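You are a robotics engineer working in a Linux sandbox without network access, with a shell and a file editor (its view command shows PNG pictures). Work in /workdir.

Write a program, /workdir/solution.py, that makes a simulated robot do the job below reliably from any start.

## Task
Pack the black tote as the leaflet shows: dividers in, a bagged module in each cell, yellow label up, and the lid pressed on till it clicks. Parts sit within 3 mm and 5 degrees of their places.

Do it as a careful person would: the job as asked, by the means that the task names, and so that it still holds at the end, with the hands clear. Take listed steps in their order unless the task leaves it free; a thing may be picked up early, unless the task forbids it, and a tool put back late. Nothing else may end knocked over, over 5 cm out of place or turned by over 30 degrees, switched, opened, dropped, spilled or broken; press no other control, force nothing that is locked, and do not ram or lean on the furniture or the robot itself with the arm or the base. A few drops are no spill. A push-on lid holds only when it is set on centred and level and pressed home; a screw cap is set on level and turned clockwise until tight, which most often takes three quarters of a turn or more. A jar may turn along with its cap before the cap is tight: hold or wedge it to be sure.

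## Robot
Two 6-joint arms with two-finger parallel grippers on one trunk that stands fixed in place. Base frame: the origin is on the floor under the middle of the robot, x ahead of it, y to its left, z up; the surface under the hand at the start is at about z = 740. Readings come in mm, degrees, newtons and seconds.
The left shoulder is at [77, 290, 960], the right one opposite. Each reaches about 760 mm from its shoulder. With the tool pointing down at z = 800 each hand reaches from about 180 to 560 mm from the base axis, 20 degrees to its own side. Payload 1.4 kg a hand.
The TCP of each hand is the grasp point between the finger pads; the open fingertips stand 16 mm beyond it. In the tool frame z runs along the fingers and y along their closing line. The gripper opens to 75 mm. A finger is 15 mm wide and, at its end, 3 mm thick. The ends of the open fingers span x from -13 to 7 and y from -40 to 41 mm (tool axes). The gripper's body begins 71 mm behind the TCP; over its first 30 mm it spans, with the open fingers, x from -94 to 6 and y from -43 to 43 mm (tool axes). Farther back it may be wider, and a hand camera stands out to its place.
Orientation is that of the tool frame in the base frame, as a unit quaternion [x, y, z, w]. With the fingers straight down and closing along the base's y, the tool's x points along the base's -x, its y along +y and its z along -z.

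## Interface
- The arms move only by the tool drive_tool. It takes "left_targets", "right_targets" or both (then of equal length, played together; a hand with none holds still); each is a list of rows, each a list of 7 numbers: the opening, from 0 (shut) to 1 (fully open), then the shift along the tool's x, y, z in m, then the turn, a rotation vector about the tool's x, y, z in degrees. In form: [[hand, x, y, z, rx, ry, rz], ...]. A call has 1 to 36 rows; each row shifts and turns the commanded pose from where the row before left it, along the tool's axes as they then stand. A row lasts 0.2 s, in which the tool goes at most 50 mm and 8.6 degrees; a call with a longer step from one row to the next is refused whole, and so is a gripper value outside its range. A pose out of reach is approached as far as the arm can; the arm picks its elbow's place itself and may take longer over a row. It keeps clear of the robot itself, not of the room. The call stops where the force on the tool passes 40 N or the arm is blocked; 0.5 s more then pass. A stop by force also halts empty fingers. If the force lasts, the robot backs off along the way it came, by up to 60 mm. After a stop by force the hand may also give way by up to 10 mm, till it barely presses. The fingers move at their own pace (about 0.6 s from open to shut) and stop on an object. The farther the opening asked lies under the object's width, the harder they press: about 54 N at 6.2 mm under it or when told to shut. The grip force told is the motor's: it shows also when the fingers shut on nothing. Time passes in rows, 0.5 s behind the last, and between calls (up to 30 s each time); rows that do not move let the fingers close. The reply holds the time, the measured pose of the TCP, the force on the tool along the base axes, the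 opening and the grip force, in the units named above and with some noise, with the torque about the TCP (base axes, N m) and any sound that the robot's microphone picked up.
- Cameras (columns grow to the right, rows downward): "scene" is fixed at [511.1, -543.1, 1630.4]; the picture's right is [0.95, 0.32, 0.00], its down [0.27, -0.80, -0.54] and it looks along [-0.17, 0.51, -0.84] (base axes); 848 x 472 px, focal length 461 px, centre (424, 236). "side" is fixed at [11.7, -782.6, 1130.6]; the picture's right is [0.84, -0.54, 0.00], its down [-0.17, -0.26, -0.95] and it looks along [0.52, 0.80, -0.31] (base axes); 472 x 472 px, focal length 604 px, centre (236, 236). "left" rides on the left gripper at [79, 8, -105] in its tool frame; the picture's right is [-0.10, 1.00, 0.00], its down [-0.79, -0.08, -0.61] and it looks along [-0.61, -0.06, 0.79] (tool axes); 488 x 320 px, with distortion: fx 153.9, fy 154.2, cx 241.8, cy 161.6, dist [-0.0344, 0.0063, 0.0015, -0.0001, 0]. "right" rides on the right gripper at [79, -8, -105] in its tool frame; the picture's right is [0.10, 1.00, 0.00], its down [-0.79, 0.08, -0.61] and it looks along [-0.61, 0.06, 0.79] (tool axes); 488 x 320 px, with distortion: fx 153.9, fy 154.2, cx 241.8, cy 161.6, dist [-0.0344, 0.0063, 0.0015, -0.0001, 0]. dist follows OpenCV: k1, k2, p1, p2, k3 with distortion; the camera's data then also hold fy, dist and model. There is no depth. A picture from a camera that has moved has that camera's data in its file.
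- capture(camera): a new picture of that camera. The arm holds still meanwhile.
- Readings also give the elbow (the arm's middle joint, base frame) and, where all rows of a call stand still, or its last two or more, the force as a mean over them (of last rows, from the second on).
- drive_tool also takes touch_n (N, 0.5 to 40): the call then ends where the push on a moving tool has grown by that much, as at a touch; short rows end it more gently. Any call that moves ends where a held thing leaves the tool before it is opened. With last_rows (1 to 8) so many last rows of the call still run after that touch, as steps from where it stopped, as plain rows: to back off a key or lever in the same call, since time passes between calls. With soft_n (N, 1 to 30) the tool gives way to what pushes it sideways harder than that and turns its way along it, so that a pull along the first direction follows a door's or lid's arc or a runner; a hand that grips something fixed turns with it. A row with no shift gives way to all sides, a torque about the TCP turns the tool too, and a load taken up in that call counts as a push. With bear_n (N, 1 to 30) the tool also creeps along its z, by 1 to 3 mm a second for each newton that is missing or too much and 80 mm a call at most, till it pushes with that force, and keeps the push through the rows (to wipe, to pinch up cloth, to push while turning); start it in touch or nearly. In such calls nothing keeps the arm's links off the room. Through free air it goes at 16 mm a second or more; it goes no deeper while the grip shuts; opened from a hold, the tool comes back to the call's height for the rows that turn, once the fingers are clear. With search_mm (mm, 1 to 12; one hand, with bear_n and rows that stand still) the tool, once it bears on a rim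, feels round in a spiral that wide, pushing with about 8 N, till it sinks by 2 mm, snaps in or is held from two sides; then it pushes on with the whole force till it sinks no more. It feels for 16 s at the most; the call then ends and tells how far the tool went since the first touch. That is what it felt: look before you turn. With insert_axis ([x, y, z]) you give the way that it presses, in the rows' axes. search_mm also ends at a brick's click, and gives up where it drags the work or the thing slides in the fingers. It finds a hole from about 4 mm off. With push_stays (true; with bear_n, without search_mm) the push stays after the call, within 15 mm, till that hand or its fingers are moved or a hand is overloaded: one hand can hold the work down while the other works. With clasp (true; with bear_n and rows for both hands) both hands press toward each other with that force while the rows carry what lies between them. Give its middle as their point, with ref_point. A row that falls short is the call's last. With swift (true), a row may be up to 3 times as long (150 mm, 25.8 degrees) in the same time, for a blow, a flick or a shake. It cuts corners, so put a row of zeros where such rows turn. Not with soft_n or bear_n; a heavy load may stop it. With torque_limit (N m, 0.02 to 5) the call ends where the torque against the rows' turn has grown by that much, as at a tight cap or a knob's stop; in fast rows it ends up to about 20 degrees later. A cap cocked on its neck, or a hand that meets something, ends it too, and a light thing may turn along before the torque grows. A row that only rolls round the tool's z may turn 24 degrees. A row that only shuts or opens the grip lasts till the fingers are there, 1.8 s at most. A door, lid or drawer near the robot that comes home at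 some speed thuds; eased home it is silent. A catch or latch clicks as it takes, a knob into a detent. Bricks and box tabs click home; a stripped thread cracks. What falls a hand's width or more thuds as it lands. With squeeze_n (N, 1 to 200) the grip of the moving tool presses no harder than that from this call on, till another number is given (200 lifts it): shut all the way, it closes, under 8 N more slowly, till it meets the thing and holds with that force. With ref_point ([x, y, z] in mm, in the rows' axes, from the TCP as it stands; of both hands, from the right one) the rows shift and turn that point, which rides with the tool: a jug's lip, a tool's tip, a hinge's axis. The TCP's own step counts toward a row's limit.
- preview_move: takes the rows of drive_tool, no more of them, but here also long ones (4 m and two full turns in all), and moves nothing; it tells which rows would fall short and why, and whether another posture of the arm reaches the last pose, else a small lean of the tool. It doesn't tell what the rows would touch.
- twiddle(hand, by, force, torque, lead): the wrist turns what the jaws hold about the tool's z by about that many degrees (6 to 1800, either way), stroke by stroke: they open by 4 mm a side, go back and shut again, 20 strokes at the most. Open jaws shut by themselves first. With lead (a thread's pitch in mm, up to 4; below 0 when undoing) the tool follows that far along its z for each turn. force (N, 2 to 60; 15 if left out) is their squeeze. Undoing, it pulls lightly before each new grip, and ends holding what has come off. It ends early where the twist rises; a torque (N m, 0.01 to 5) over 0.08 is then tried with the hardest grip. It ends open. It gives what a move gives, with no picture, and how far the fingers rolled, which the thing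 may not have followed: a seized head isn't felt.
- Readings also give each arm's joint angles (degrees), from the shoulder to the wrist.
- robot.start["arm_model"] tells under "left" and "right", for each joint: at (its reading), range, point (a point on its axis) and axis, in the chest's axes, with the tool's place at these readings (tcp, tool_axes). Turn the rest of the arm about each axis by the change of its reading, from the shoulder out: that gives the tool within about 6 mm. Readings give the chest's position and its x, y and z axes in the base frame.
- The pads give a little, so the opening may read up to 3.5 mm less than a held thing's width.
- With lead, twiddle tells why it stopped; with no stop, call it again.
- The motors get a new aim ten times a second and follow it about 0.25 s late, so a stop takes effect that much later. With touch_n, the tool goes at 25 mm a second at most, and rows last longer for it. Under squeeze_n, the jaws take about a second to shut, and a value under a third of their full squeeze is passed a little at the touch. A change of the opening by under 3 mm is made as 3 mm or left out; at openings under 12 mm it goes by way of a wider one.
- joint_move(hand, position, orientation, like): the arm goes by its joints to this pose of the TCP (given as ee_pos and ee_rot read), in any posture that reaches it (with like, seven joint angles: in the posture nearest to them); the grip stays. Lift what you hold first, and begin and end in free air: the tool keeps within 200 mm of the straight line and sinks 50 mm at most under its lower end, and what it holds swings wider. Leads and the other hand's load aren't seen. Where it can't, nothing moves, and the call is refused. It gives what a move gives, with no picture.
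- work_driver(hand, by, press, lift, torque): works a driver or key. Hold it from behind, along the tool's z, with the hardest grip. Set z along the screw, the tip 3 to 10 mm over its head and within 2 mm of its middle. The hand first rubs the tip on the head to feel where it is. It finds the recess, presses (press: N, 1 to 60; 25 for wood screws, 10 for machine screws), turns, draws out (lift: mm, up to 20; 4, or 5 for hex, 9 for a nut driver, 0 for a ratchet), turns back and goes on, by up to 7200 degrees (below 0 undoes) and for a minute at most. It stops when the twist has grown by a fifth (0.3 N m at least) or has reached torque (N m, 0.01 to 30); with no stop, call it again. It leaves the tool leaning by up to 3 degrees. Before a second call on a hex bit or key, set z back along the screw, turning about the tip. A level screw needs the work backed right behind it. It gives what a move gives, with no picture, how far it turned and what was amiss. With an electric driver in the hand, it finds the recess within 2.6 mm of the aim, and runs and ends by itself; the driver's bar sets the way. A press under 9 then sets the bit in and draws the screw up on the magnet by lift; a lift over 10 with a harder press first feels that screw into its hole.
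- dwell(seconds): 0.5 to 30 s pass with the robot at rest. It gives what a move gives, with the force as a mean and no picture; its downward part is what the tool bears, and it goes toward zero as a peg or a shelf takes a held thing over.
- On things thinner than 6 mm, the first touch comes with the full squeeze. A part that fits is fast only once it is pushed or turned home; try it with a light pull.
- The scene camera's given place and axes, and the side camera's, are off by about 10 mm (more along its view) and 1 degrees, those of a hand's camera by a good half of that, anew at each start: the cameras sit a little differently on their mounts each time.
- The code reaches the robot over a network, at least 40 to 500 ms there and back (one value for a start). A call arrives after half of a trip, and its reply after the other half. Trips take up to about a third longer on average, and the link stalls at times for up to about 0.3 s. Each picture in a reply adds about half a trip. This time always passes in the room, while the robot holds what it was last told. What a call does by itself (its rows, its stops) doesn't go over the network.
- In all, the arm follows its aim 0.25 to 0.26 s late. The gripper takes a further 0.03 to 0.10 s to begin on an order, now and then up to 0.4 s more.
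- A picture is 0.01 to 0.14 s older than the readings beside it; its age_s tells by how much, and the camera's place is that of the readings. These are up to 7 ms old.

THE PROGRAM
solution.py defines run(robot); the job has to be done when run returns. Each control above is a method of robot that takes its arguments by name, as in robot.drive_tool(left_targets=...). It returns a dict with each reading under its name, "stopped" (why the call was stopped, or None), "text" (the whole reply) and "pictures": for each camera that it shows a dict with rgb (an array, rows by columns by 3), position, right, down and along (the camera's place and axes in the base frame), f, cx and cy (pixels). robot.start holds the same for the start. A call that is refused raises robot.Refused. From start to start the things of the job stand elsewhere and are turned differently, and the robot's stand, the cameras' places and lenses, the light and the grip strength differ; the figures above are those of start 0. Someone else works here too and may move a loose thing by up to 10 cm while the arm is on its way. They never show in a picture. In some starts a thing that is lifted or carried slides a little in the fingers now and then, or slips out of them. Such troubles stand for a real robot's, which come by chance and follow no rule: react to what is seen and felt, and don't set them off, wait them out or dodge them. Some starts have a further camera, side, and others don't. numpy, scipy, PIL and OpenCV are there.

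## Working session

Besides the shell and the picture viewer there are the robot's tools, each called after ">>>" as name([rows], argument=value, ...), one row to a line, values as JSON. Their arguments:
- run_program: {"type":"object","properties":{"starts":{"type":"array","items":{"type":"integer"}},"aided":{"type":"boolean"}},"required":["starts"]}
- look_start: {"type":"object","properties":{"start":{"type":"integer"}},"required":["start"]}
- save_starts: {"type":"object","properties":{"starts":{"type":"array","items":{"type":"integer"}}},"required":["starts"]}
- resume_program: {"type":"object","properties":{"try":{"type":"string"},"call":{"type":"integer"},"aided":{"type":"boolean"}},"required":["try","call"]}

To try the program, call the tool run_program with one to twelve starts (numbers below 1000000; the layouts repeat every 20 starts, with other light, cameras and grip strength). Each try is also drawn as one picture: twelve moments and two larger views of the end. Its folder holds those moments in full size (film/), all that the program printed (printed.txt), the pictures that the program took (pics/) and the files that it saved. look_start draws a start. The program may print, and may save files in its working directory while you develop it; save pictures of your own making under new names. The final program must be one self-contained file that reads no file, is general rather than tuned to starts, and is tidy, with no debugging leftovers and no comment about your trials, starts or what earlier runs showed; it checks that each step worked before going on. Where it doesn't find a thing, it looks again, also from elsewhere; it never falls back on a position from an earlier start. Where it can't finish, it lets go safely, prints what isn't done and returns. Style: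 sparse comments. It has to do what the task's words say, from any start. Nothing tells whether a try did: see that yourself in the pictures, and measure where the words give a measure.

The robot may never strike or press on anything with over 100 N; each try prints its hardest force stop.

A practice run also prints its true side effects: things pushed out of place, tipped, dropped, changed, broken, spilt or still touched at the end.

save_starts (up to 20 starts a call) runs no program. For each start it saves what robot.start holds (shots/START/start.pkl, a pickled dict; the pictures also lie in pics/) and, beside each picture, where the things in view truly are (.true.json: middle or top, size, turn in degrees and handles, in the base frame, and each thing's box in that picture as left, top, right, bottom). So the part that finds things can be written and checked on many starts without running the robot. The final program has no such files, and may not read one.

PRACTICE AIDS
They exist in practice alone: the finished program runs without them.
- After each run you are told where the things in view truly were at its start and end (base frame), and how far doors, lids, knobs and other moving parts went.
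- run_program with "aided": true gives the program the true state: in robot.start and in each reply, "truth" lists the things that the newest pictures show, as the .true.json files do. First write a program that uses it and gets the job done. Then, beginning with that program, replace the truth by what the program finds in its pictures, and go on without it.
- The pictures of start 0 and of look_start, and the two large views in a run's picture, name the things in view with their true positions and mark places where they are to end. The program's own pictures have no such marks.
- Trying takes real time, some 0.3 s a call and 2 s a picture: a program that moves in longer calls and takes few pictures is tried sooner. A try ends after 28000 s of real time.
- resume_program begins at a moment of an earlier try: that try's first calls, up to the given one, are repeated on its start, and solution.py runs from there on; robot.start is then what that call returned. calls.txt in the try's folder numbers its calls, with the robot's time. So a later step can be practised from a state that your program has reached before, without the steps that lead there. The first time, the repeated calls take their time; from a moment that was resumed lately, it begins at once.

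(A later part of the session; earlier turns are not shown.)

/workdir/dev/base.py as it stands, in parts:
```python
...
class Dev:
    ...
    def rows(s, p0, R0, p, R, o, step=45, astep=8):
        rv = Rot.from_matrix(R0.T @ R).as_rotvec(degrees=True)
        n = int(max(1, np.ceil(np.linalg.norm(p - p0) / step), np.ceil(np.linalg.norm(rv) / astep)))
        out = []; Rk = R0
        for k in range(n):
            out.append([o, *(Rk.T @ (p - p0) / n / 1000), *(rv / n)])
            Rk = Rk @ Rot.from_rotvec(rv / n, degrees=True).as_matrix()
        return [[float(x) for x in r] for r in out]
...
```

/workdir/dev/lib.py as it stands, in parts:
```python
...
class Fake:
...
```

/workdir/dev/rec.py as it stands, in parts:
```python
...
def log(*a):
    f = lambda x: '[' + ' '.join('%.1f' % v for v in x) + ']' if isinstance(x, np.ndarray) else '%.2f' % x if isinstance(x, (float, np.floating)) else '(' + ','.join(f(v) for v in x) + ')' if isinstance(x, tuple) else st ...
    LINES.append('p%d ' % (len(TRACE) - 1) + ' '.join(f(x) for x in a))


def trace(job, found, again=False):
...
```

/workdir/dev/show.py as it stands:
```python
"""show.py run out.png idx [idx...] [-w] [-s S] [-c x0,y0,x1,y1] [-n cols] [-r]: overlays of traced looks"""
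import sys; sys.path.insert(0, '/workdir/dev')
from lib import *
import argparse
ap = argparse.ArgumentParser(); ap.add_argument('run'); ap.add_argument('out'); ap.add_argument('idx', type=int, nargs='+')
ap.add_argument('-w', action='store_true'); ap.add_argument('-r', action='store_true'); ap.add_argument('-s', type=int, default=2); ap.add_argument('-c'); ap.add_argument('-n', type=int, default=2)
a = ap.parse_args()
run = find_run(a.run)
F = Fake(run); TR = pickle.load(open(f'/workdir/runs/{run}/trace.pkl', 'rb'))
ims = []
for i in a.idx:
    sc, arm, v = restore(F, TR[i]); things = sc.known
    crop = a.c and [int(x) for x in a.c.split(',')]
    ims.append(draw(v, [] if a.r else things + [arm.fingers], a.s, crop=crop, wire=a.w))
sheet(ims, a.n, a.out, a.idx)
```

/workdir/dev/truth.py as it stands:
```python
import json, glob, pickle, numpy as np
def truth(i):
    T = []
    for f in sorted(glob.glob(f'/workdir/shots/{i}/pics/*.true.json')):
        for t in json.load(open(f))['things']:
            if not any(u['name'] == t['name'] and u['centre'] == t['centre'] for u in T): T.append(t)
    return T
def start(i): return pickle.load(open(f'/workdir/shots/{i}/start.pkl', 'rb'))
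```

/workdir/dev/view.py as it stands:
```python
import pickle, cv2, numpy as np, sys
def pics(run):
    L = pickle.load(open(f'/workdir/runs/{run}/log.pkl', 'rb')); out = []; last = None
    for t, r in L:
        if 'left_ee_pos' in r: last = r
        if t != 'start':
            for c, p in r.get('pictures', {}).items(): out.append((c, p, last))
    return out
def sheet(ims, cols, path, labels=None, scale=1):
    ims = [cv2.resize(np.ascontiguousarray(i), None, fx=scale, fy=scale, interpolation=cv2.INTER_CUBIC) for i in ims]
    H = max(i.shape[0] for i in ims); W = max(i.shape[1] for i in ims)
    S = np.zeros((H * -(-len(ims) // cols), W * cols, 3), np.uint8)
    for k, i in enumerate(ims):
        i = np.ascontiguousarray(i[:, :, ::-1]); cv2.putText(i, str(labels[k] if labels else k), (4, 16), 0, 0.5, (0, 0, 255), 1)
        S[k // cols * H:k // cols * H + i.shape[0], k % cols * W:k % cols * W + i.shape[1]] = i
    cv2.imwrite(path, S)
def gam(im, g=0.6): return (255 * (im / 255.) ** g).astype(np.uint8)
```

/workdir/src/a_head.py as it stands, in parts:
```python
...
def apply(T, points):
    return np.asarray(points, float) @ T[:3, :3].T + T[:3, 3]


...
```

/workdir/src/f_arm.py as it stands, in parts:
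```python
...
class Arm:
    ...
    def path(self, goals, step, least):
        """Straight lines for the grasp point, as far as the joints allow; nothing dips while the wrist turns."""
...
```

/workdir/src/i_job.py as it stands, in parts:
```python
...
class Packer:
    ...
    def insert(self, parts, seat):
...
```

```bash
cd /workdir && python3 dev/show.py 034_start53 tmp/a.png 20 21 28 29 32 33 34 35 -s 2 -n 2 && python3 - <<'E'
import sys; sys.path.insert(0,'/workdir/dev')
from lib import *
F=Fake('034_start53'); TR=pickle.load(open('/workdir/runs/034_start53/trace.pkl','rb'))
for i in (19,20,21,22,24,26,28,29,30,31,32,33,34,35,38,40):
    t=TR[i]; tr=F.L[t['call']][1].get('truth',[])
    print(i,t['hand'],[(x['name'][:5],x['centre'],x.get('yaw',x.get('turn')),x.get('tilt')) for x in tr if 'divider' in x['name'] and 'holder' not in x['name'] or 'tote' in x['name']])
    print('    est',[(k,apply(T,[0,0,26]).round(1),f) for k,T,h,f in t['things'] if k in (1,4,5,6,7)])
E
```

```text
19 right [('short', [480.0, 29.0, 773.0], 180.0, 0), ('long ', [451.0, 337.0, 772.0], -124.0, 3), ('long ', [480.0, 317.0, 772.0], -124.0, 3), ('long ', [510.0, 296.0, 772.0], -124.0, 3), ('black', [480.0, 30.0, 777.0], -90.0, 0), ('tote ', [710.0, -71.0, 873.0], -85.0, 0)]
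    est [(1, array([481.9,  28. , 766. ]), (188, 206)), (4, array([481.8,  27.8, 773. ]), (150, 154)), (5, array([453.5, 335.2, 771.9]), (0, 0)), (6, array([483.5, 314.9, 771.9]), (45, 46)), (7, array([513.4, 295. , 772. ]), (144, 147))]
20 left [('short', [480.0, 29.0, 773.0], 180.0, 0), ('long ', [451.0, 337.0, 772.0], -124.0, 3), ('long ', [480.0, 317.0, 772.0], -124.0, 3), ('long ', [510.0, 296.0, 772.0], -124.0, 3), ('black', [480.0, 30.0, 777.0], -90.0, 0)]
    est [(1, array([482.2,  28.1, 766. ]), (1, 15)), (4, array([482.2,  27.9, 773. ]), (0, 0)), (5, array([426.4, 325.1, 772. ]), (193, 216)), (6, array([455.8, 303.9, 771.9]), (153, 165)), (7, array([485.3, 283. , 772. ]), (155, 184))]
21 left [('short', [480.0, 29.0, 773.0], 180.0, 0), ('long ', [451.0, 337.0, 772.0], -124.0, 3), ('long ', [480.0, 317.0, 772.0], -124.0, 3), ('long ', [510.0, 296.0, 772.0], -124.0, 3), ('black', [480.0, 30.0, 777.0], -90.0, 0)]
    est [(1, array([482.4,  28. , 766. ]), (0, 0)), (4, array([482.3,  27.8, 773. ]), (0, 0)), (5, array([426.7, 325.1, 772. ]), (213, 232)), (6, array([456.1, 303.9, 771.9]), (197, 201)), (7, array([485.7, 282.8, 772. ]), (166, 187))]
22 left [('short', [480.0, 29.0, 773.0], 180.0, 0), ('long ', [451.0, 337.0, 772.0], -124.0, 3), ('long ', [480.0, 317.0, 772.0], -124.0, 3), ('long ', [494.0, 53.0, 857.0], -89.0, 1), ('black', [480.0, 30.0, 777.0], -90.0, 0), ('tote ', [710.0, -71.0, 873.0], -85.0, 0)]
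    est [(1, array([483.6,  28. , 766. ]), (238, 253)), (4, array([483.5,  27.7, 773. ]), (151, 161)), (5, array([428.5, 325.3, 772. ]), (0, 12)), (6, array([457.8, 304.1, 771.9]), (0, 6)), (7, array([497. ,  50.7, 857.4]), (271, 310))]
24 left [('short', [480.0, 29.0, 773.0], 180.0, 0), ('long ', [451.0, 337.0, 772.0], -124.0, 3), ('long ', [480.0, 317.0, 772.0], -124.0, 3), ('long ', [481.0, 31.0, 840.0], -90.0, 2), ('black', [480.0, 30.0, 777.0], -90.0, 0), ('tote ', [710.0, -71.0, 873.0], -85.0, 0)]
    est [(1, array([483.5,  27.9, 766. ]), (232, 247)), (4, array([483.4,  27.6, 773.1]), (139, 151)), (5, array([428.6, 325.3, 772. ]), (0, 7)), (6, array([457.9, 304. , 771.9]), (0, 0)), (7, array([484.6,  28. , 840. ]), (252, 297))]
26 left [('short', [480.0, 29.0, 773.0], 180.0, 0), ('long ', [451.0, 337.0, 772.0], -124.0, 3), ('long ', [480.0, 317.0, 772.0], -124.0, 3), ('long ', [480.0, 30.0, 813.0], -90.0, 2), ('black', [480.0, 30.0, 777.0], -90.0, 0), ('tote ', [710.0, -71.0, 873.0], -85.0, 0)]
    est [(1, array([483.5,  28. , 766. ]), (233, 270)), (4, array([483.5,  27.8, 773.1]), (126, 146)), (5, array([428.6, 325.4, 772. ]), (0, 4)), (6, array([457.9, 304.1, 771.9]), (0, 0)), (7, array([483.6,  27.8, 812.8]), (238, 278))]
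28 left [('short', [481.0, 29.0, 773.0], 180.0, 0), ('long ', [451.0, 337.0, 772.0], -124.0, 3), ('long ', [480.0, 317.0, 772.0], -124.0, 3), ('long ', [481.0, 29.0, 773.0], -90.0, 2), ('black', [481.0, 30.0, 777.0], -90.0, 0), ('tote ', [710.0, -71.0, 873.0], -85.0, 0)]
    est [(1, array([483.9,  28. , 766. ]), (261, 275)), (4, array([483.8,  27.8, 773.1]), (150, 173)), (5, array([428.7, 325.5, 772. ]), (0, 0)), (6, array([458. , 304.3, 771.9]), (0, 0)), (7, array([484.3,  28. , 774.4]), (290, 311))]
29 right [('short', [481.0, 29.0, 773.0], 180.0, 0), ('long ', [451.0, 337.0, 772.0], -124.0, 3), ('long ', [480.0, 317.0, 772.0], -124.0, 3), ('long ', [481.0, 29.0, 773.0], -90.0, 2), ('black', [481.0, 30.0, 777.0], -90.0, 0), ('tote ', [710.0, -71.0, 873.0], -85.0, 0)]
    est [(1, array([483.9,  28. , 766. ]), (261, 275)), (4, array([483.8,  27.8, 773.1]), (150, 173)), (5, array([428.7, 325.5, 772. ]), (0, 0)), (6, array([458. , 304.3, 771.9]), (0, 0)), (7, array([484.3,  28. , 774.4]), (290, 311))]
30 left [('short', [481.0, 29.0, 773.0], 180.0, 0), ('long ', [451.0, 337.0, 772.0], -124.0, 3), ('long ', [480.0, 317.0, 772.0], -124.0, 3), ('long ', [481.0, 29.0, 773.0], -90.0, 2), ('black', [481.0, 30.0, 777.0], -90.0, 0)]
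    est [(1, array([484.,  28., 766.]), (12, 18)), (4, array([483.9,  27.7, 773.1]), (0, 0)), (5, array([423.6, 294.9, 772. ]), (118, 153)), (6, array([454.7, 275.5, 771.9]), (114, 139)), (7, array([484.4,  27.9, 774.4]), (0, 0))]
31 left [('short', [481.0, 29.0, 773.0], 180.0, 0), ('long ', [451.0, 337.0, 772.0], -124.0, 3), ('long ', [480.0, 317.0, 772.0], -124.0, 3), ('long ', [481.0, 29.0, 773.0], -90.0, 2), ('black', [481.0, 30.0, 777.0], -90.0, 0)]
    est [(1, array([484.1,  28.2, 766. ]), (0, 7)), (4, array([483.9,  28. , 773.1]), (0, 0)), (5, array([423.4, 295.2, 772. ]), (139, 172)), (6, array([454.4, 275.8, 771.9]), (132, 153)), (7, array([484.5,  28.2, 774.4]), (0, 0))]
32 left [('short', [481.0, 29.0, 773.0], 180.0, 0), ('long ', [451.0, 337.0, 772.0], -124.0, 3), ('long ', [515.0, 81.0, 857.0], -92.0, 2), ('long ', [481.0, 29.0, 773.0], -90.0, 2), ('black', [481.0, 30.0, 777.0], -90.0, 0), ('tote ', [710.0, -71.0, 873.0], -85.0, 0)]
    est [(1, array([484.3,  27.6, 766. ]), (267, 293)), (4, array([484.2,  27.4, 773. ]), (135, 144)), (5, array([423.9, 294.8, 772. ]), (11, 30)), (6, array([516.3,  35.1, 858.6]), (172, 260)), (7, array([484.6,  27.6, 774.3]), (275, 300))]
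33 right [('short', [481.0, 29.0, 773.0], 180.0, 0), ('long ', [451.0, 337.0, 772.0], -124.0, 3), ('long ', [515.0, 81.0, 857.0], -92.0, 2), ('long ', [481.0, 29.0, 773.0], -90.0, 2), ('black', [481.0, 30.0, 777.0], -90.0, 0), ('tote ', [710.0, -71.0, 873.0], -85.0, 0)]
    est [(1, array([484.3,  27.6, 766. ]), (267, 293)), (4, array([484.2,  27.4, 773. ]), (135, 144)), (5, array([423.9, 294.8, 772. ]), (11, 30)), (6, array([516.3,  35.1, 858.6]), (172, 260)), (7, array([484.6,  27.6, 774.3]), (275, 300))]
34 left [('short', [481.0, 29.0, 773.0], 180.0, 0), ('long ', [451.0, 337.0, 772.0], -124.0, 3), ('long ', [512.0, 74.0, 840.0], -90.0, 1), ('long ', [481.0, 29.0, 773.0], -90.0, 2), ('black', [481.0, 30.0, 777.0], -90.0, 0), ('tote ', [710.0, -71.0, 873.0], -85.0, 0)]
    est [(1, array([484.2,  27.3, 766. ]), (238, 254)), (4, array([484.1,  27.1, 773. ]), (137, 153)), (5, array([424.2, 294.5, 772. ]), (2, 20)), (6, array([515.6,  27.1, 840.5]), (151, 249)), (7, array([484.6,  27.2, 774.3]), (295, 313))]
35 right [('short', [481.0, 29.0, 773.0], 180.0, 0), ('long ', [451.0, 337.0, 772.0], -124.0, 3), ('long ', [512.0, 74.0, 840.0], -90.0, 1), ('long ', [481.0, 29.0, 773.0], -90.0, 2), ('black', [481.0, 30.0, 777.0], -90.0, 0), ('tote ', [710.0, -71.0, 873.0], -85.0, 0)]
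    est [(1, array([484.2,  27.3, 766. ]), (238, 254)), (4, array([484.1,  27.1, 773. ]), (137, 153)), (5, array([424.2, 294.5, 772. ]), (2, 20)), (6, array([515.6,  27.1, 840.5]), (151, 249)), (7, array([484.6,  27.2, 774.3]), (295, 313))]
38 left [('short', [481.0, 29.0, 773.0], 180.0, 0), ('long ', [451.0, 337.0, 772.0], -124.0, 3), ('long ', [511.0, 72.0, 837.0], -90.0, 0), ('long ', [481.0, 29.0, 773.0], -90.0, 2), ('black', [481.0, 30.0, 777.0], -90.0, 0), ('tote ', [710.0, -71.0, 873.0], -85.0, 0)]
    est [(1, array([484.4,  27.1, 766. ]), (224, 242)), (4, array([484.3,  27. , 773. ]), (126, 146)), (5, array([424.5, 294.3, 772. ]), (0, 16)), (6, array([514.3,  25.6, 837.5]), (141, 235)), (7, array([484.7,  27.1, 774.2]), (276, 296))]
40 left [('short', [481.0, 29.0, 773.0], 180.0, 0), ('long ', [451.0, 337.0, 772.0], -124.0, 3), ('long ', [511.0, 73.0, 837.0], -90.0, 0), ('long ', [481.0, 29.0, 773.0], -90.0, 2), ('black', [481.0, 30.0, 777.0], -90.0, 0), ('tote ', [710.0, -71.0, 873.0], -85.0, 0)]
    est [(1, array([484.4,  27.1, 766. ]), (227, 243)), (4, array([484.4,  26.9, 773. ]), (127, 146)), (5, array([424.5, 294.2, 771.9]), (0, 16)), (6, array([515.1,  26.8, 837.4]), (142, 235)), (7, array([484.7,  27. , 774.2]), (283, 296))]
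```

View /workdir/tmp/a.png

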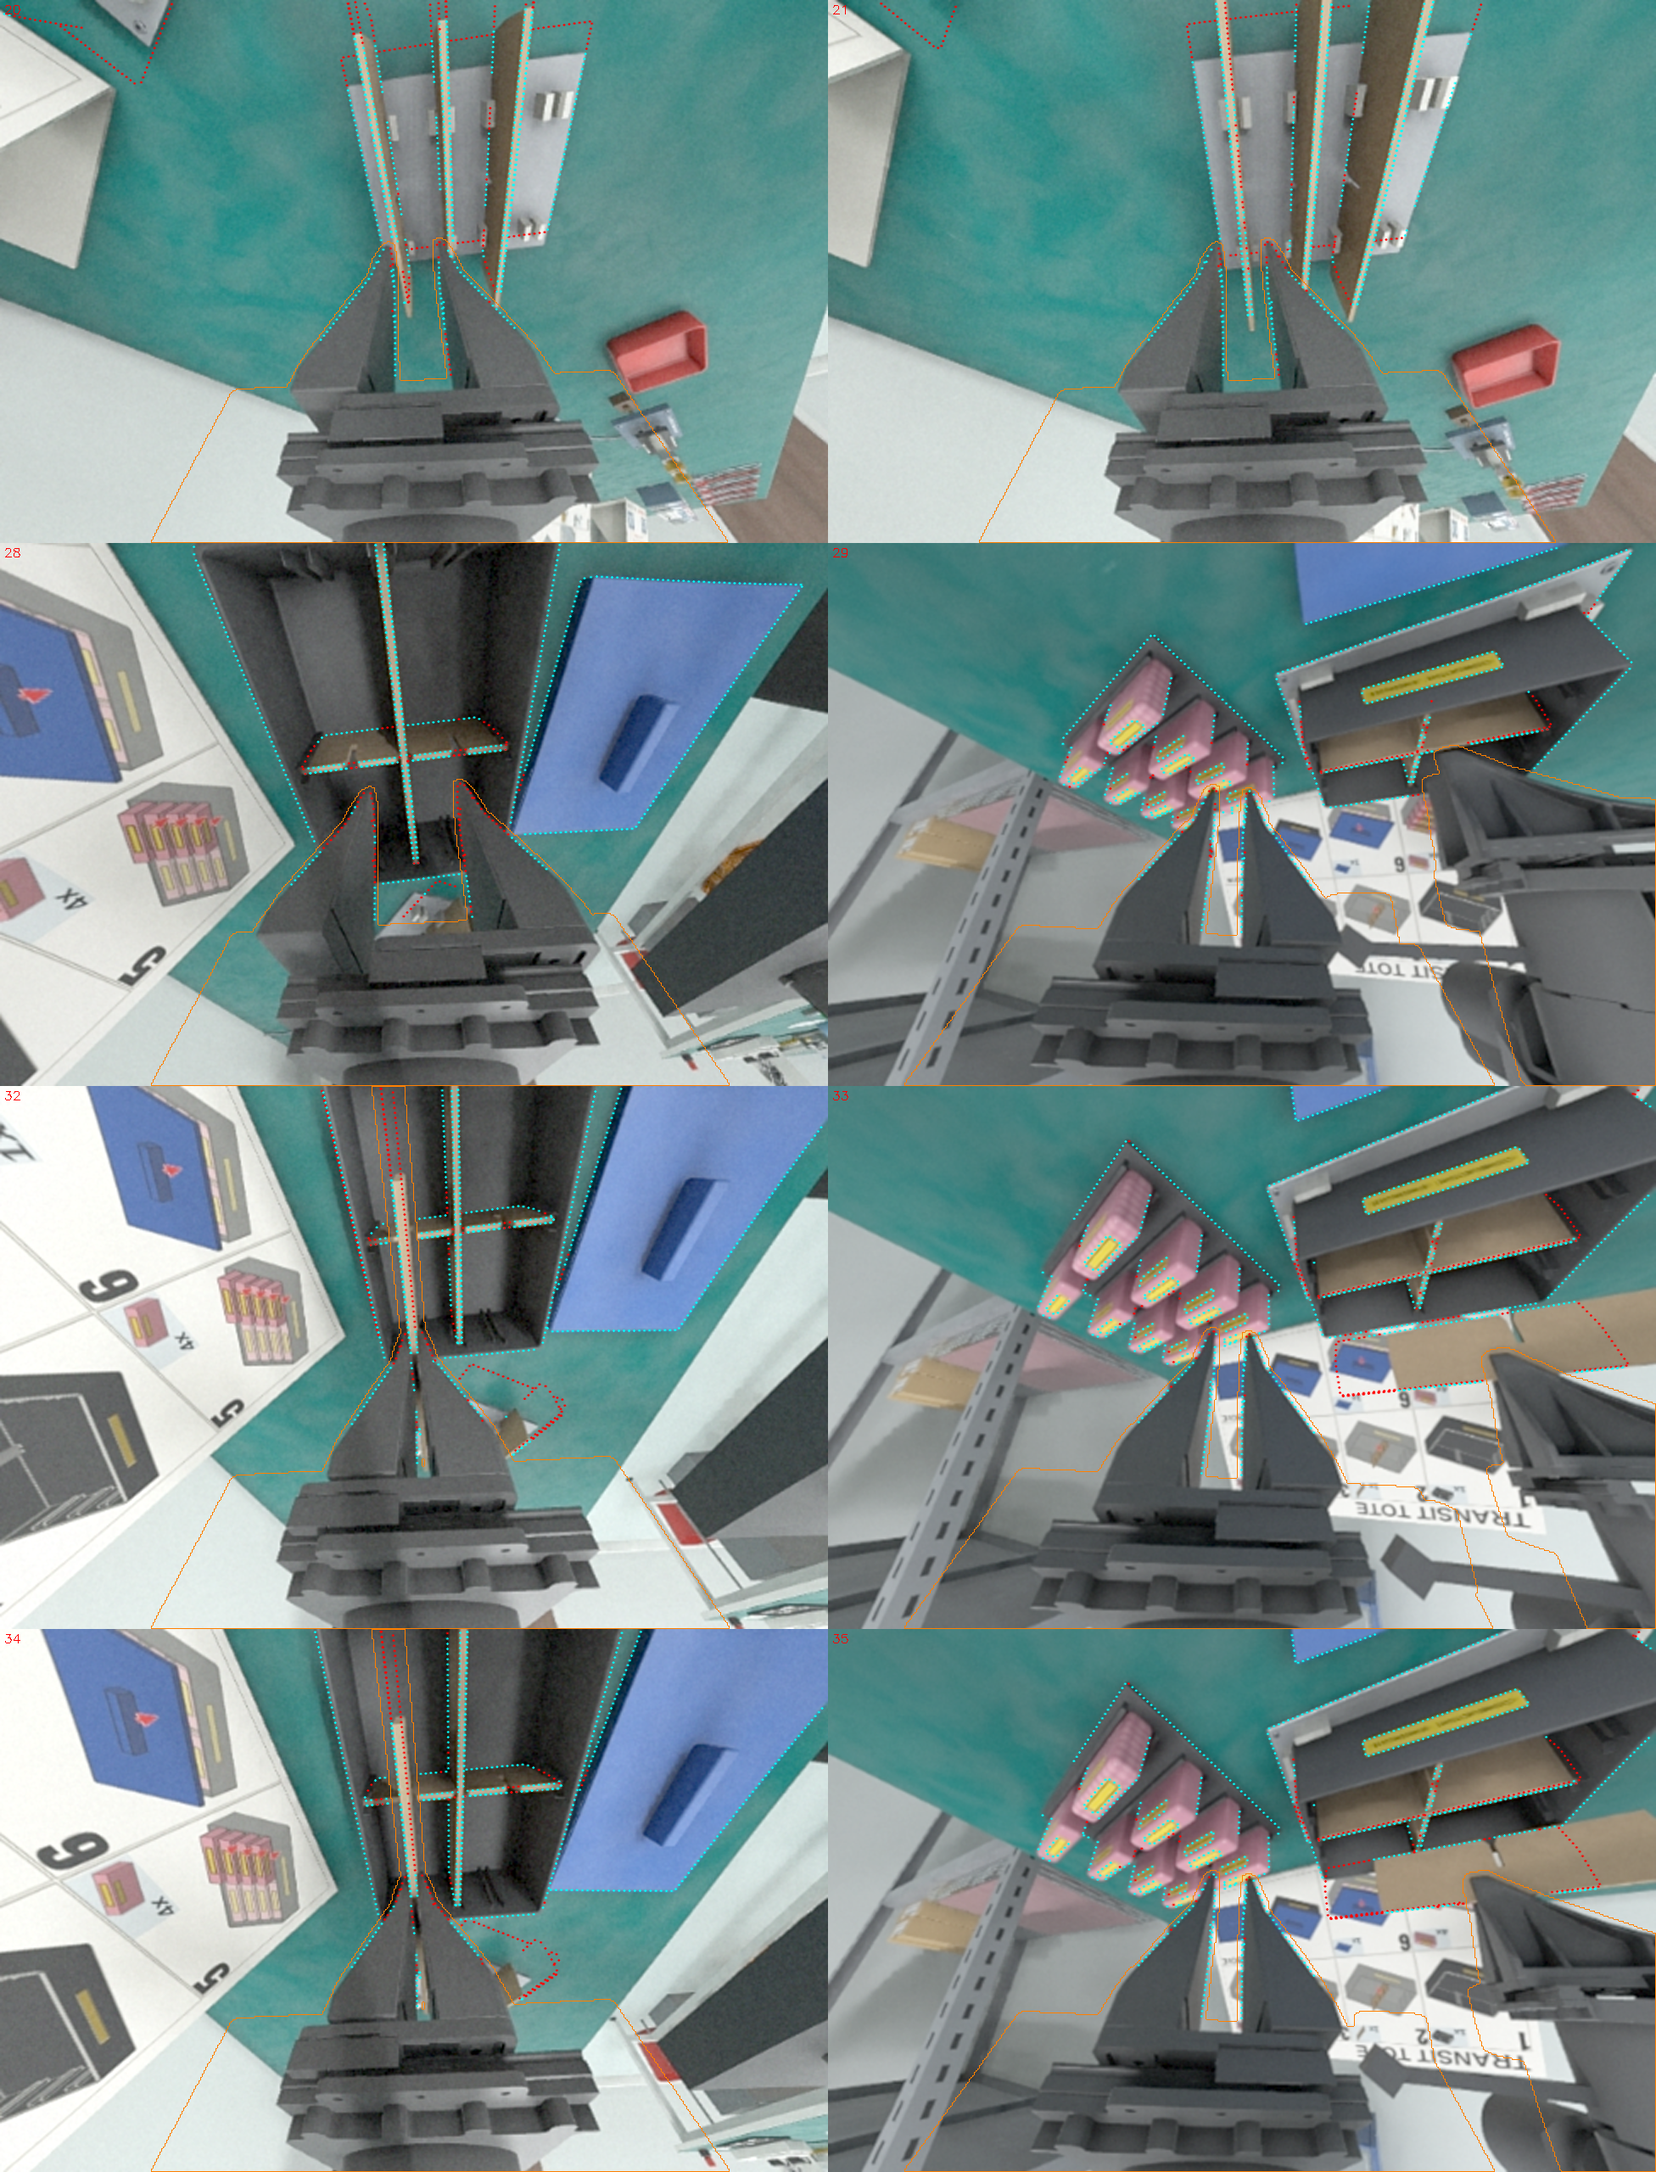

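```bash
cd /workdir && cat > dev/sights.py <<'E'
"""sights.py runs: shares of part and base at each first look before a pick"""
import sys,re,pickle,numpy as np
out={}
for r in sys.argv[1:]:
    TR=pickle.load(open(r+'/trace.pkl','rb')); med=None; first=False; rows=[]
    for l in open(r+'/log.txt'):
        if 'MEDDLE' in l and '[' in l: med=l.split('MEDDLE')[1].strip()
        if ' plan ' in l: first=True; name=l.split(' plan ')[1].split(' (')[0].rsplit(' ',1)[0]
        if 'at part' in l:
            i=int(l.split()[0][1:]); f={k:x for k,T,h,x in TR[i]['things']}
            b={'lid':2,'module':8}.get(name,3)
            if b in f:
                inside=np.sum([f[k] for k in f if (b==3 and 4<=k<=7 or b==8 and k>8)] or [(0,0)],0)
                rows.append((name,first,f[b],l.split('at part ')[1].split()[0],inside,med)); first=False
        if 'SETBACK' in l or 'gripped' in l: med=None
    for name,first,fb,fp,inside,med in rows:
        s=fb[0]/max(fb[1],12)
        if not med: out.setdefault((name[-7:],first),[]).append(s)
        if med and first or s<0.7 and first: print(r[5:],name,'base %.2f'%s,fb,'part',fp,'inside',inside,med)
for k,v in out.items(): print(k,len(v),np.round(np.percentile(v,[0,5,25,50,100]),2))
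E
python3 dev/sights.py runs/032* runs/034*; sed -n 315,425p runs/034_start61/log.txt | cut -c1-170
```

```text
032_start66 long divider base 0.35 (34, 98) part (89,101) inside [335 372] None
032_start66 long divider base 0.67 (63, 94) part (107,114) inside [211 221] None
032_start66 module base 0.55 (24, 44) part (54,54) inside [54 54] None
032_start69 module base 0.42 (5, 5) part (64,72) inside [221 250] None
032_start74 long divider base 0.38 (30, 79) part (110,120) inside [369 387] None
032_start74 long divider base 0.60 (56, 93) part (86,90) inside [190 200] None
032_start74 long divider base 0.62 (75, 121) part (119,119) inside [133 140] None
032_start74 module base 0.69 (9, 13) part (77,78) inside [369 400] None
032_start77 long divider base 0.26 (29, 110) part (133,140) inside [411 434] None
032_start77 long divider base 0.40 (25, 63) part (85,85) inside [189 196] None
032_start77 long divider base 0.40 (36, 90) part (81,95) inside [ 82 104] None
032_start88 module base 0.67 (35, 52) part (82,85) inside [140 150] None
032_start97 long divider base 0.30 (33, 109) part (108,117) inside [367 392] None
032_start97 long divider base 0.26 (25, 97) part (73,78) inside [178 190] None
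032_start97 long divider base 0.29 (33, 113) part (86,96) inside [ 86 107] None
032_start97 module base 0.64 (21, 33) part (84,85) inside [ 98 103] None
034_start53 short divider base 0.00 (0, 75) part (0,44) inside [111 376] divider holder 100 [27.6 -96.1 0.0 0.0 0.0 3.0]
034_start53 long divider base 0.50 (67, 133) part (155,184) inside [501 565] divider holder 30 [24.5 -17.3 0.0 -0.0 0.0 -1.7]
034_start53 long divider base 0.35 (48, 139) part (114,139) inside [232 292] divider holder 30 [26.7 13.7 0.0 -0.0 -0.0 4.1]
034_start53 module base 0.00 (0, 16) part (1,92) inside [ 36 549] bag holder 100 [95.2 -30.6 -0.0 0.0 0.0 -11.6]
034_start53 module base 0.03 (1, 39) part (10,94) inside [ 21 459] bag holder 60 [-36.1 48.0 0.0 0.0 -0.0 13.3]
034_start53 module base 1.00 (100, 100) part (67,68) inside [346 354] bag holder 15 [8.0 12.7 0.0 0.0 -0.0 6.2]
034_start53 lid base 0.00 (0, 119) part (0,119) inside [0 0] lid 100 [86.8 -49.7 -0.0 0.0 -0.0 8.3]
034_start55 short divider base 0.88 (65, 74) part (100,106) inside [509 526] divider holder 15 [-5.5 14.0 0.0 0.0 0.0 4.9]
034_start55 long divider base 0.11 (6, 53) part (27,85) inside [ 96 312] divider holder 30 [-23.6 -18.5 0.0 0.0 0.0 -12.0]
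034_start55 long divider base 0.02 (1, 64) part (0,51) inside [ 21 138] divider holder 100 [-32.9 -94.4 0.0 0.0 -0.0 8.1]
034_start55 module base 0.94 (17, 18) part (81,87) inside [539 572] bag holder 15 [2.0 14.9 0.0 -0.0 -0.0 2.0]
034_start55 module base 0.10 (4, 40) part (0,66) inside [184 537] bag holder 30 [-8.4 28.8 0.0 0.0 -0.0 5.0]
034_start55 module base 0.12 (2, 17) part (0,89) inside [ 10 387] bag holder 30 [-2.9 -29.9 0.0 0.0 0.0 -5.6]
034_start55 lid base 0.16 (24, 148) part (24,148) inside [0 0] lid 15 [-4.9 -14.2 0.0 -0.0 -0.0 10.1]
034_start58 short divider base 0.15 (10, 67) part (20,87) inside [204 396] divider holder 15 [7.9 -12.8 0.0 0.0 0.0 -11.7]
034_start58 long divider base 0.14 (14, 101) part (28,67) inside [ 80 290] divider holder 30 [-8.2 -28.9 0.0 0.0 0.0 -8.5]
034_start58 long divider base 0.00 (0, 110) part (0,64) inside [ 14 161] divider holder 60 [11.7 -58.8 0.0 -0.0 -0.0 7.7]
034_start58 module base 0.25 (4, 16) part (3,72) inside [ 20 708] bag holder 30 [-23.1 19.1 0.0 -0.0 0.0 13.2]
034_start58 module base 0.00 (0, 51) part (19,72) inside [ 34 662] bag holder 60 [42.2 -42.7 0.0 0.0 0.0 8.5]
034_start58 module base 0.00 (0, 32) part (2,79) inside [ 33 449] bag holder 30 [-2.3 -29.9 0.0 -0.0 -0.0 -11.1]
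034_start58 lid base 0.41 (69, 168) part (69,168) inside [0 0] lid 30 [-30.0 -0.8 0.0 -0.0 -0.0 1.0]
034_start61 short divider base 0.00 (0, 66) part (0,27) inside [ 38 324] divider holder 100 [76.9 -63.9 0.0 0.0 0.0 8.0]
034_start61 short divider base 0.08 (6, 71) part (58,106) inside [301 436] None
034_start61 long divider base 0.00 (0, 55) part (86,91) inside [ 95 199] divider holder 60 [-5.2 -59.8 0.0 0.0 0.0 -1.5]
034_start61 long divider base 0.10 (10, 105) part (0,44) inside [ 31 142] divider holder 30 [-4.4 -29.7 0.0 0.0 0.0 -9.3]
034_start61 module base 0.12 (11, 88) part (3,46) inside [ 40 427] bag holder 15 [-1.5 -14.9 0.0 0.0 -0.0 12.9]
034_start61 module base 0.03 (3, 97) part (0,72) inside [ 10 344] bag holder 30 [-4.3 -29.7 0.0 -0.0 0.0 13.9]
034_start61 module base 0.00 (0, 34) part (22,56) inside [ 83 494] bag holder 60 [11.2 -59.0 0.0 -0.0 -0.0 -5.1]
034_start61 lid base 0.60 (97, 163) part (97,163) inside [0 0] lid 15 [-14.9 -1.4 0.0 -0.0 0.0 -0.7]
('divider', True) 32 [0.08 0.26 0.4  0.83 1.  ]
('divider', False) 31 [0.2  0.22 0.6  0.83 1.  ]
('module', True) 59 [0.42 0.67 0.88 0.95 1.  ]
('module', False) 58 [0.31 0.58 0.88 0.97 1.  ]
('lid', True) 9 [0.79 0.86 0.99 1.   1.  ]
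('lid', False) 9 [0.71 0.82 0.99 0.99 1.  ]
p98 MEDDLE lid 15 [-14.9 -1.4 0.0 -0.0 0.0 -0.7]
p98 plan lid 0.19 (right,[0.0 0.0 33.9],[15.7 -0.0 179.3])
p99 at part (97,163) [240.3 -131.4 740.0]
p100 at part (109,189) [240.4 -131.5 740.0]
p100 gripped 11.40 54.10 [0.0 -1.1 0.8] [-0.3 -0.3 -0.9 -0.0 -0.1 0.0]
p100 align [3.9 2.3 1.1] [0.9 1.6 0.0] 0.02 144
p100 slid [11.8 0.0 -0.1 -0.0 -0.1 -0.0] (206,319) (259,273)
p102 held (259,273) (62,66) in tote [-12.6 -1.0 88.8 0.0 -0.3 179.9]
p102   low [3.7 -2.0 19.1 -0.8 -0.3 -0.2] [-1.4 -1.2 -0.6] -1.74
p102   low [0.0 -0.4 13.8 -0.1 -0.0 -0.1] [-2.5 -2.4 -1.3] -1.78
p102    TEXT 460 left hand out of reach, approached as far as the arm can: row 3 (row 3: the arm would meet the other arm; short by 22.0 mm and 7.0 degrees)
p102    TEXT 461 left hand out of reach, approached as far as the arm can: row 2 (row 2: the arm would meet the other arm; short by 20.0 mm and 6.0 degrees)
p102 SETBACK the left arm was stopped on its way
p102 plan lid 0.00 (right,[-13.2 -0.0 33.8],[-15.8 0.0 -179.2])
p104 held (252,264) (59,61) in tote [-0.3 2.0 82.9 0.6 -1.3 180.0]
p104   low [-1.4 0.1 17.1 0.2 0.1 0.1] [3.8 1.6 -1.1] -2.80
p104   low [-1.0 -0.9 14.2 0.1 0.2 0.1] [1.0 1.9 -1.0] -2.05
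p104   cen [1.0 0.9 0.0 -0.1 -0.2 -0.1]
p104   cen [1.2 1.1 0.0 -0.0 -0.2 -0.1]
p104   cen [0.7 0.8 0.0 -0.0 -0.2 -0.1]
p104   cen [0.7 -0.2 0.0 -0.1 -0.0 -0.1]
p104   cen [0.7 -0.2 0.0 -0.1 -0.0 -0.1]
p106 held (197,248) (1,17) in tote [-0.0 -0.0 77.9 0.1 -0.2 179.9]
p106   cen [-0.0 -0.0 0.0 0.1 0.1 0.0]
p106   cen [-0.0 -0.0 0.0 0.1 0.1 0.0]
p108 held (246,262) (60,60) in tote [-0.5 0.9 77.5 0.2 -0.1 179.9]
p108   cen [-0.5 0.9 0.0 0.1 0.1 0.1]
p108   cen [-0.5 0.9 0.0 0.1 0.1 0.1]
p108   cen [-0.4 0.5 0.0 0.3 0.1 0.2]
p108   cen [-0.1 -0.5 0.0 -0.1 -0.1 0.1]
p110 held (249,265) (60,60) in tote [-0.2 -0.1 77.0 -0.3 -0.0 179.9]
p110   cen [-0.2 -0.1 -0.0 0.0 -0.2 0.1]
p110   low [0.1 0.7 12.3 0.2 0.3 -0.2] [0.4 0.2 -0.3] 1.02
p110   low [-0.4 0.5 9.8 0.2 0.2 -0.1] [0.8 0.3 0.8] 2.28
p110   low [-0.3 0.6 9.7 0.2 0.2 -0.1] [2.1 2.8 3.9] 6.33
p110   low [-0.3 0.8 9.1 0.2 0.3 -0.1] [3.7 3.0 5.4] 9.99
p110   low [-0.4 0.8 8.6 0.2 0.3 -0.2] [0.0 0.6 6.5] 13.40
p110   low [-0.2 0.9 8.3 0.2 0.3 -0.2] [0.3 -0.3 8.4] 16.77
p112 held (255,262) (59,60) in tote [0.2 -1.4 73.0 0.3 -0.4 180.0]
p114 held (233,261) (60,61) in tote [-1.2 0.4 78.2 -0.9 1.6 -179.8]
p114   low [1.6 -0.8 12.4 -0.8 -0.5 0.1] [-0.4 -0.2 -1.0] -3.15
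p114   cen [-1.6 0.8 0.0 0.8 0.5 -0.1]
p114   cen [-1.3 0.4 0.0 0.4 0.5 -0.0]
p114   cen [-0.7 0.2 0.0 0.3 0.3 -0.2]
p114   cen [-0.6 0.0 0.2 0.0 0.1 -0.1]
p114   cen [-0.6 0.0 0.2 0.0 0.1 -0.1]
p116 held (196,244) (0,16) in tote [-0.9 -0.2 73.4 0.2 -0.1 -179.8]
p116   cen [-0.9 -0.2 0.6 -0.0 -0.1 -0.2]
p116   cen [-0.9 -0.2 0.6 -0.0 -0.1 -0.2]
p116   cen [-0.9 -0.1 0.3 -0.0 -0.1 -0.1]
p116   cen [-0.5 0.7 -0.0 -0.0 0.0 -0.1]
p116   cen [0.5 0.4 -0.0 -0.1 -0.1 0.2]
p116   cen [0.5 0.4 -0.0 -0.1 -0.1 0.2]
p118 held (196,246) (0,16) in tote [0.9 0.3 75.9 0.1 0.1 179.8]
p118   cen [0.9 0.3 -0.0 -0.1 0.1 0.2]
p118   cen [0.9 0.3 -0.0 -0.1 0.1 0.2]
p118   cen [1.2 -0.4 0.0 -0.2 -0.0 -0.3]
p118   cen [0.8 -0.4 0.0 -0.2 -0.0 -0.3]
p118   cen [0.5 0.7 0.0 0.1 0.1 -0.1]
p118   cen [0.5 0.7 0.0 0.1 0.1 -0.1]
p120 held (195,247) (1,16) in tote [0.6 0.6 77.2 -0.2 0.2 -179.9]
p120   cen [0.6 0.6 0.0 0.1 0.1 -0.1]
p120   cen [0.6 0.6 0.0 0.1 0.1 -0.1]
p120   cen [0.3 0.7 -0.0 0.1 0.2 0.0]
p120   cen [0.7 -0.2 0.0 -0.1 -0.1 0.0]
p120   cen [-0.2 0.3 -0.0 -0.0 -0.1 0.0]
p122 held (257,268) (59,60) in tote [-0.4 0.9 76.2 -0.1 0.0 179.9]
p122   cen [-0.4 0.9 -0.0 -0.0 -0.1 0.1]
p122   cen [-0.4 0.9 -0.0 -0.0 -0.1 0.1]
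p122   cen [-0.6 1.0 -0.0 -0.0 -0.1 0.1]
p122   cen [0.6 -0.9 0.0 -0.2 -0.2 0.2]
p122   cen [0.1 -0.4 0.0 -0.1 -0.0 0.1]
p124 held (247,266) (60,60) in tote [0.2 0.2 78.0 -0.1 0.2 179.8]
p124   cen [0.2 0.2 -0.0 -0.1 -0.1 0.2]
p124   low [0.1 1.4 14.6 0.3 0.3 -0.2] [-0.3 0.0 -1.2] 2.04
p124   low [0.1 1.2 9.6 -0.1 0.0 0.3] [0.7 0.4 0.1] 1.09
p124   low [0.7 1.2 9.3 -0.1 0.0 0.1] [0.6 0.1 2.6] 4.96
p124   low [-0.2 1.1 8.8 -0.2 0.1 0.3] [2.3 0.0 5.8] 8.20
p124   low [-0.4 1.2 8.7 0.2 0.2 0.2] [1.5 1.1 6.8] 12.54
p124   low [-0.0 1.5 8.5 0.7 0.2 -0.0] [2.4 0.4 7.4] 16.70
p126 held (255,265) (59,60) in tote [-0.6 -1.7 73.1 0.2 0.5 179.9]
p128 held (250,266) (59,60) in tote [-1.9 1.5 77.3 1.0 -0.8 179.9]
p128   cen [-1.9 1.5 0.0 0.5 0.6 0.1]
p128   cen [-0.7 0.5 0.0 0.3 0.5 0.1]
p128   cen [-0.5 0.2 0.0 0.1 0.4 0.1]
p130 held (191,250) (1,17) in tote [-0.7 0.2 78.3 -0.5 0.1 -180.0]
p130   cen [-0.7 0.2 0.0 0.1 0.3 -0.0]
p130   cen [-0.7 0.2 0.0 0.1 0.3 -0.0]
p130   cen [-0.7 0.3 0.0 0.0 0.2 -0.0]
p130   cen [-0.6 0.4 0.0 0.0 0.2 -0.0]
p130   cen [-0.5 0.3 0.0 0.0 0.2 -0.0]
p130   cen [-0.4 0.2 -0.0 -0.1 0.0 -0.0]
p132 held (250,268) (60,60) in tote [-0.7 1.1 77.6 -0.0 -0.2 -180.0]
p132   cen [-0.7 1.1 -0.0 -0.1 0.0 -0.0]
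p132   cen [-0.7 1.1 -0.0 -0.1 0.0 -0.0]
p132   cen [0.2 0.0 0.0 -0.2 -0.1 -0.0]
p134 held (247,265) (60,60) in tote [0.1 0.4 78.5 0.2 -0.4 -180.0]
p134   cen [0.1 0.4 -0.0 -0.2 -0.1 -0.0]
p134   low [-2.3 -0.1 14.5 0.1 0.6 0.0] [-3.0 -1.7 -2.1] 1.57
p134   low [-1.7 -0.3 10.4 -0.2 0.3 -0.0] [2.4 1.6 1.0] 1.50
p134   low [-1.6 -0.3 9.7 -0.2 0.3 -0.0] [1.2 0.3 0.9] 4.82
p134   low [-0.9 0.3 9.5 0.1 0.1 -0.3] [2.5 1.4 6.0] 8.65
p134   low [-1.1 0.4 9.0 0.4 0.3 -0.3] [-0.5 1.2 5.2] 12.10
p134   low [-0.8 0.5 8.9 0.5 0.4 -0.3] [2.0 1.7 6.9] 16.19
p136 held (258,265) (59,60) in tote [0.4 -1.4 72.7 -0.1 -0.1 179.6]
p136 SETBACK the lid does not go over the rim
p136 plan lid 0.00 (right,[-14.3 -0.1 33.7],[-16.3 0.8 -179.1])
p138 held (247,263) (58,64) in tote [-0.8 -0.2 85.7 0.5 -0.8 180.0]
p138   low [-0.5 1.4 21.6 0.0 -0.0 -0.1] [0.9 -0.1 -1.8] 1.81
p138   low [0.4 -0.4 15.2 -0.1 -0.1 -0.1] [1.5 0.4 0.6] 1.70
p138   cen [-0.4 0.4 0.0 0.1 0.1 0.1]
```

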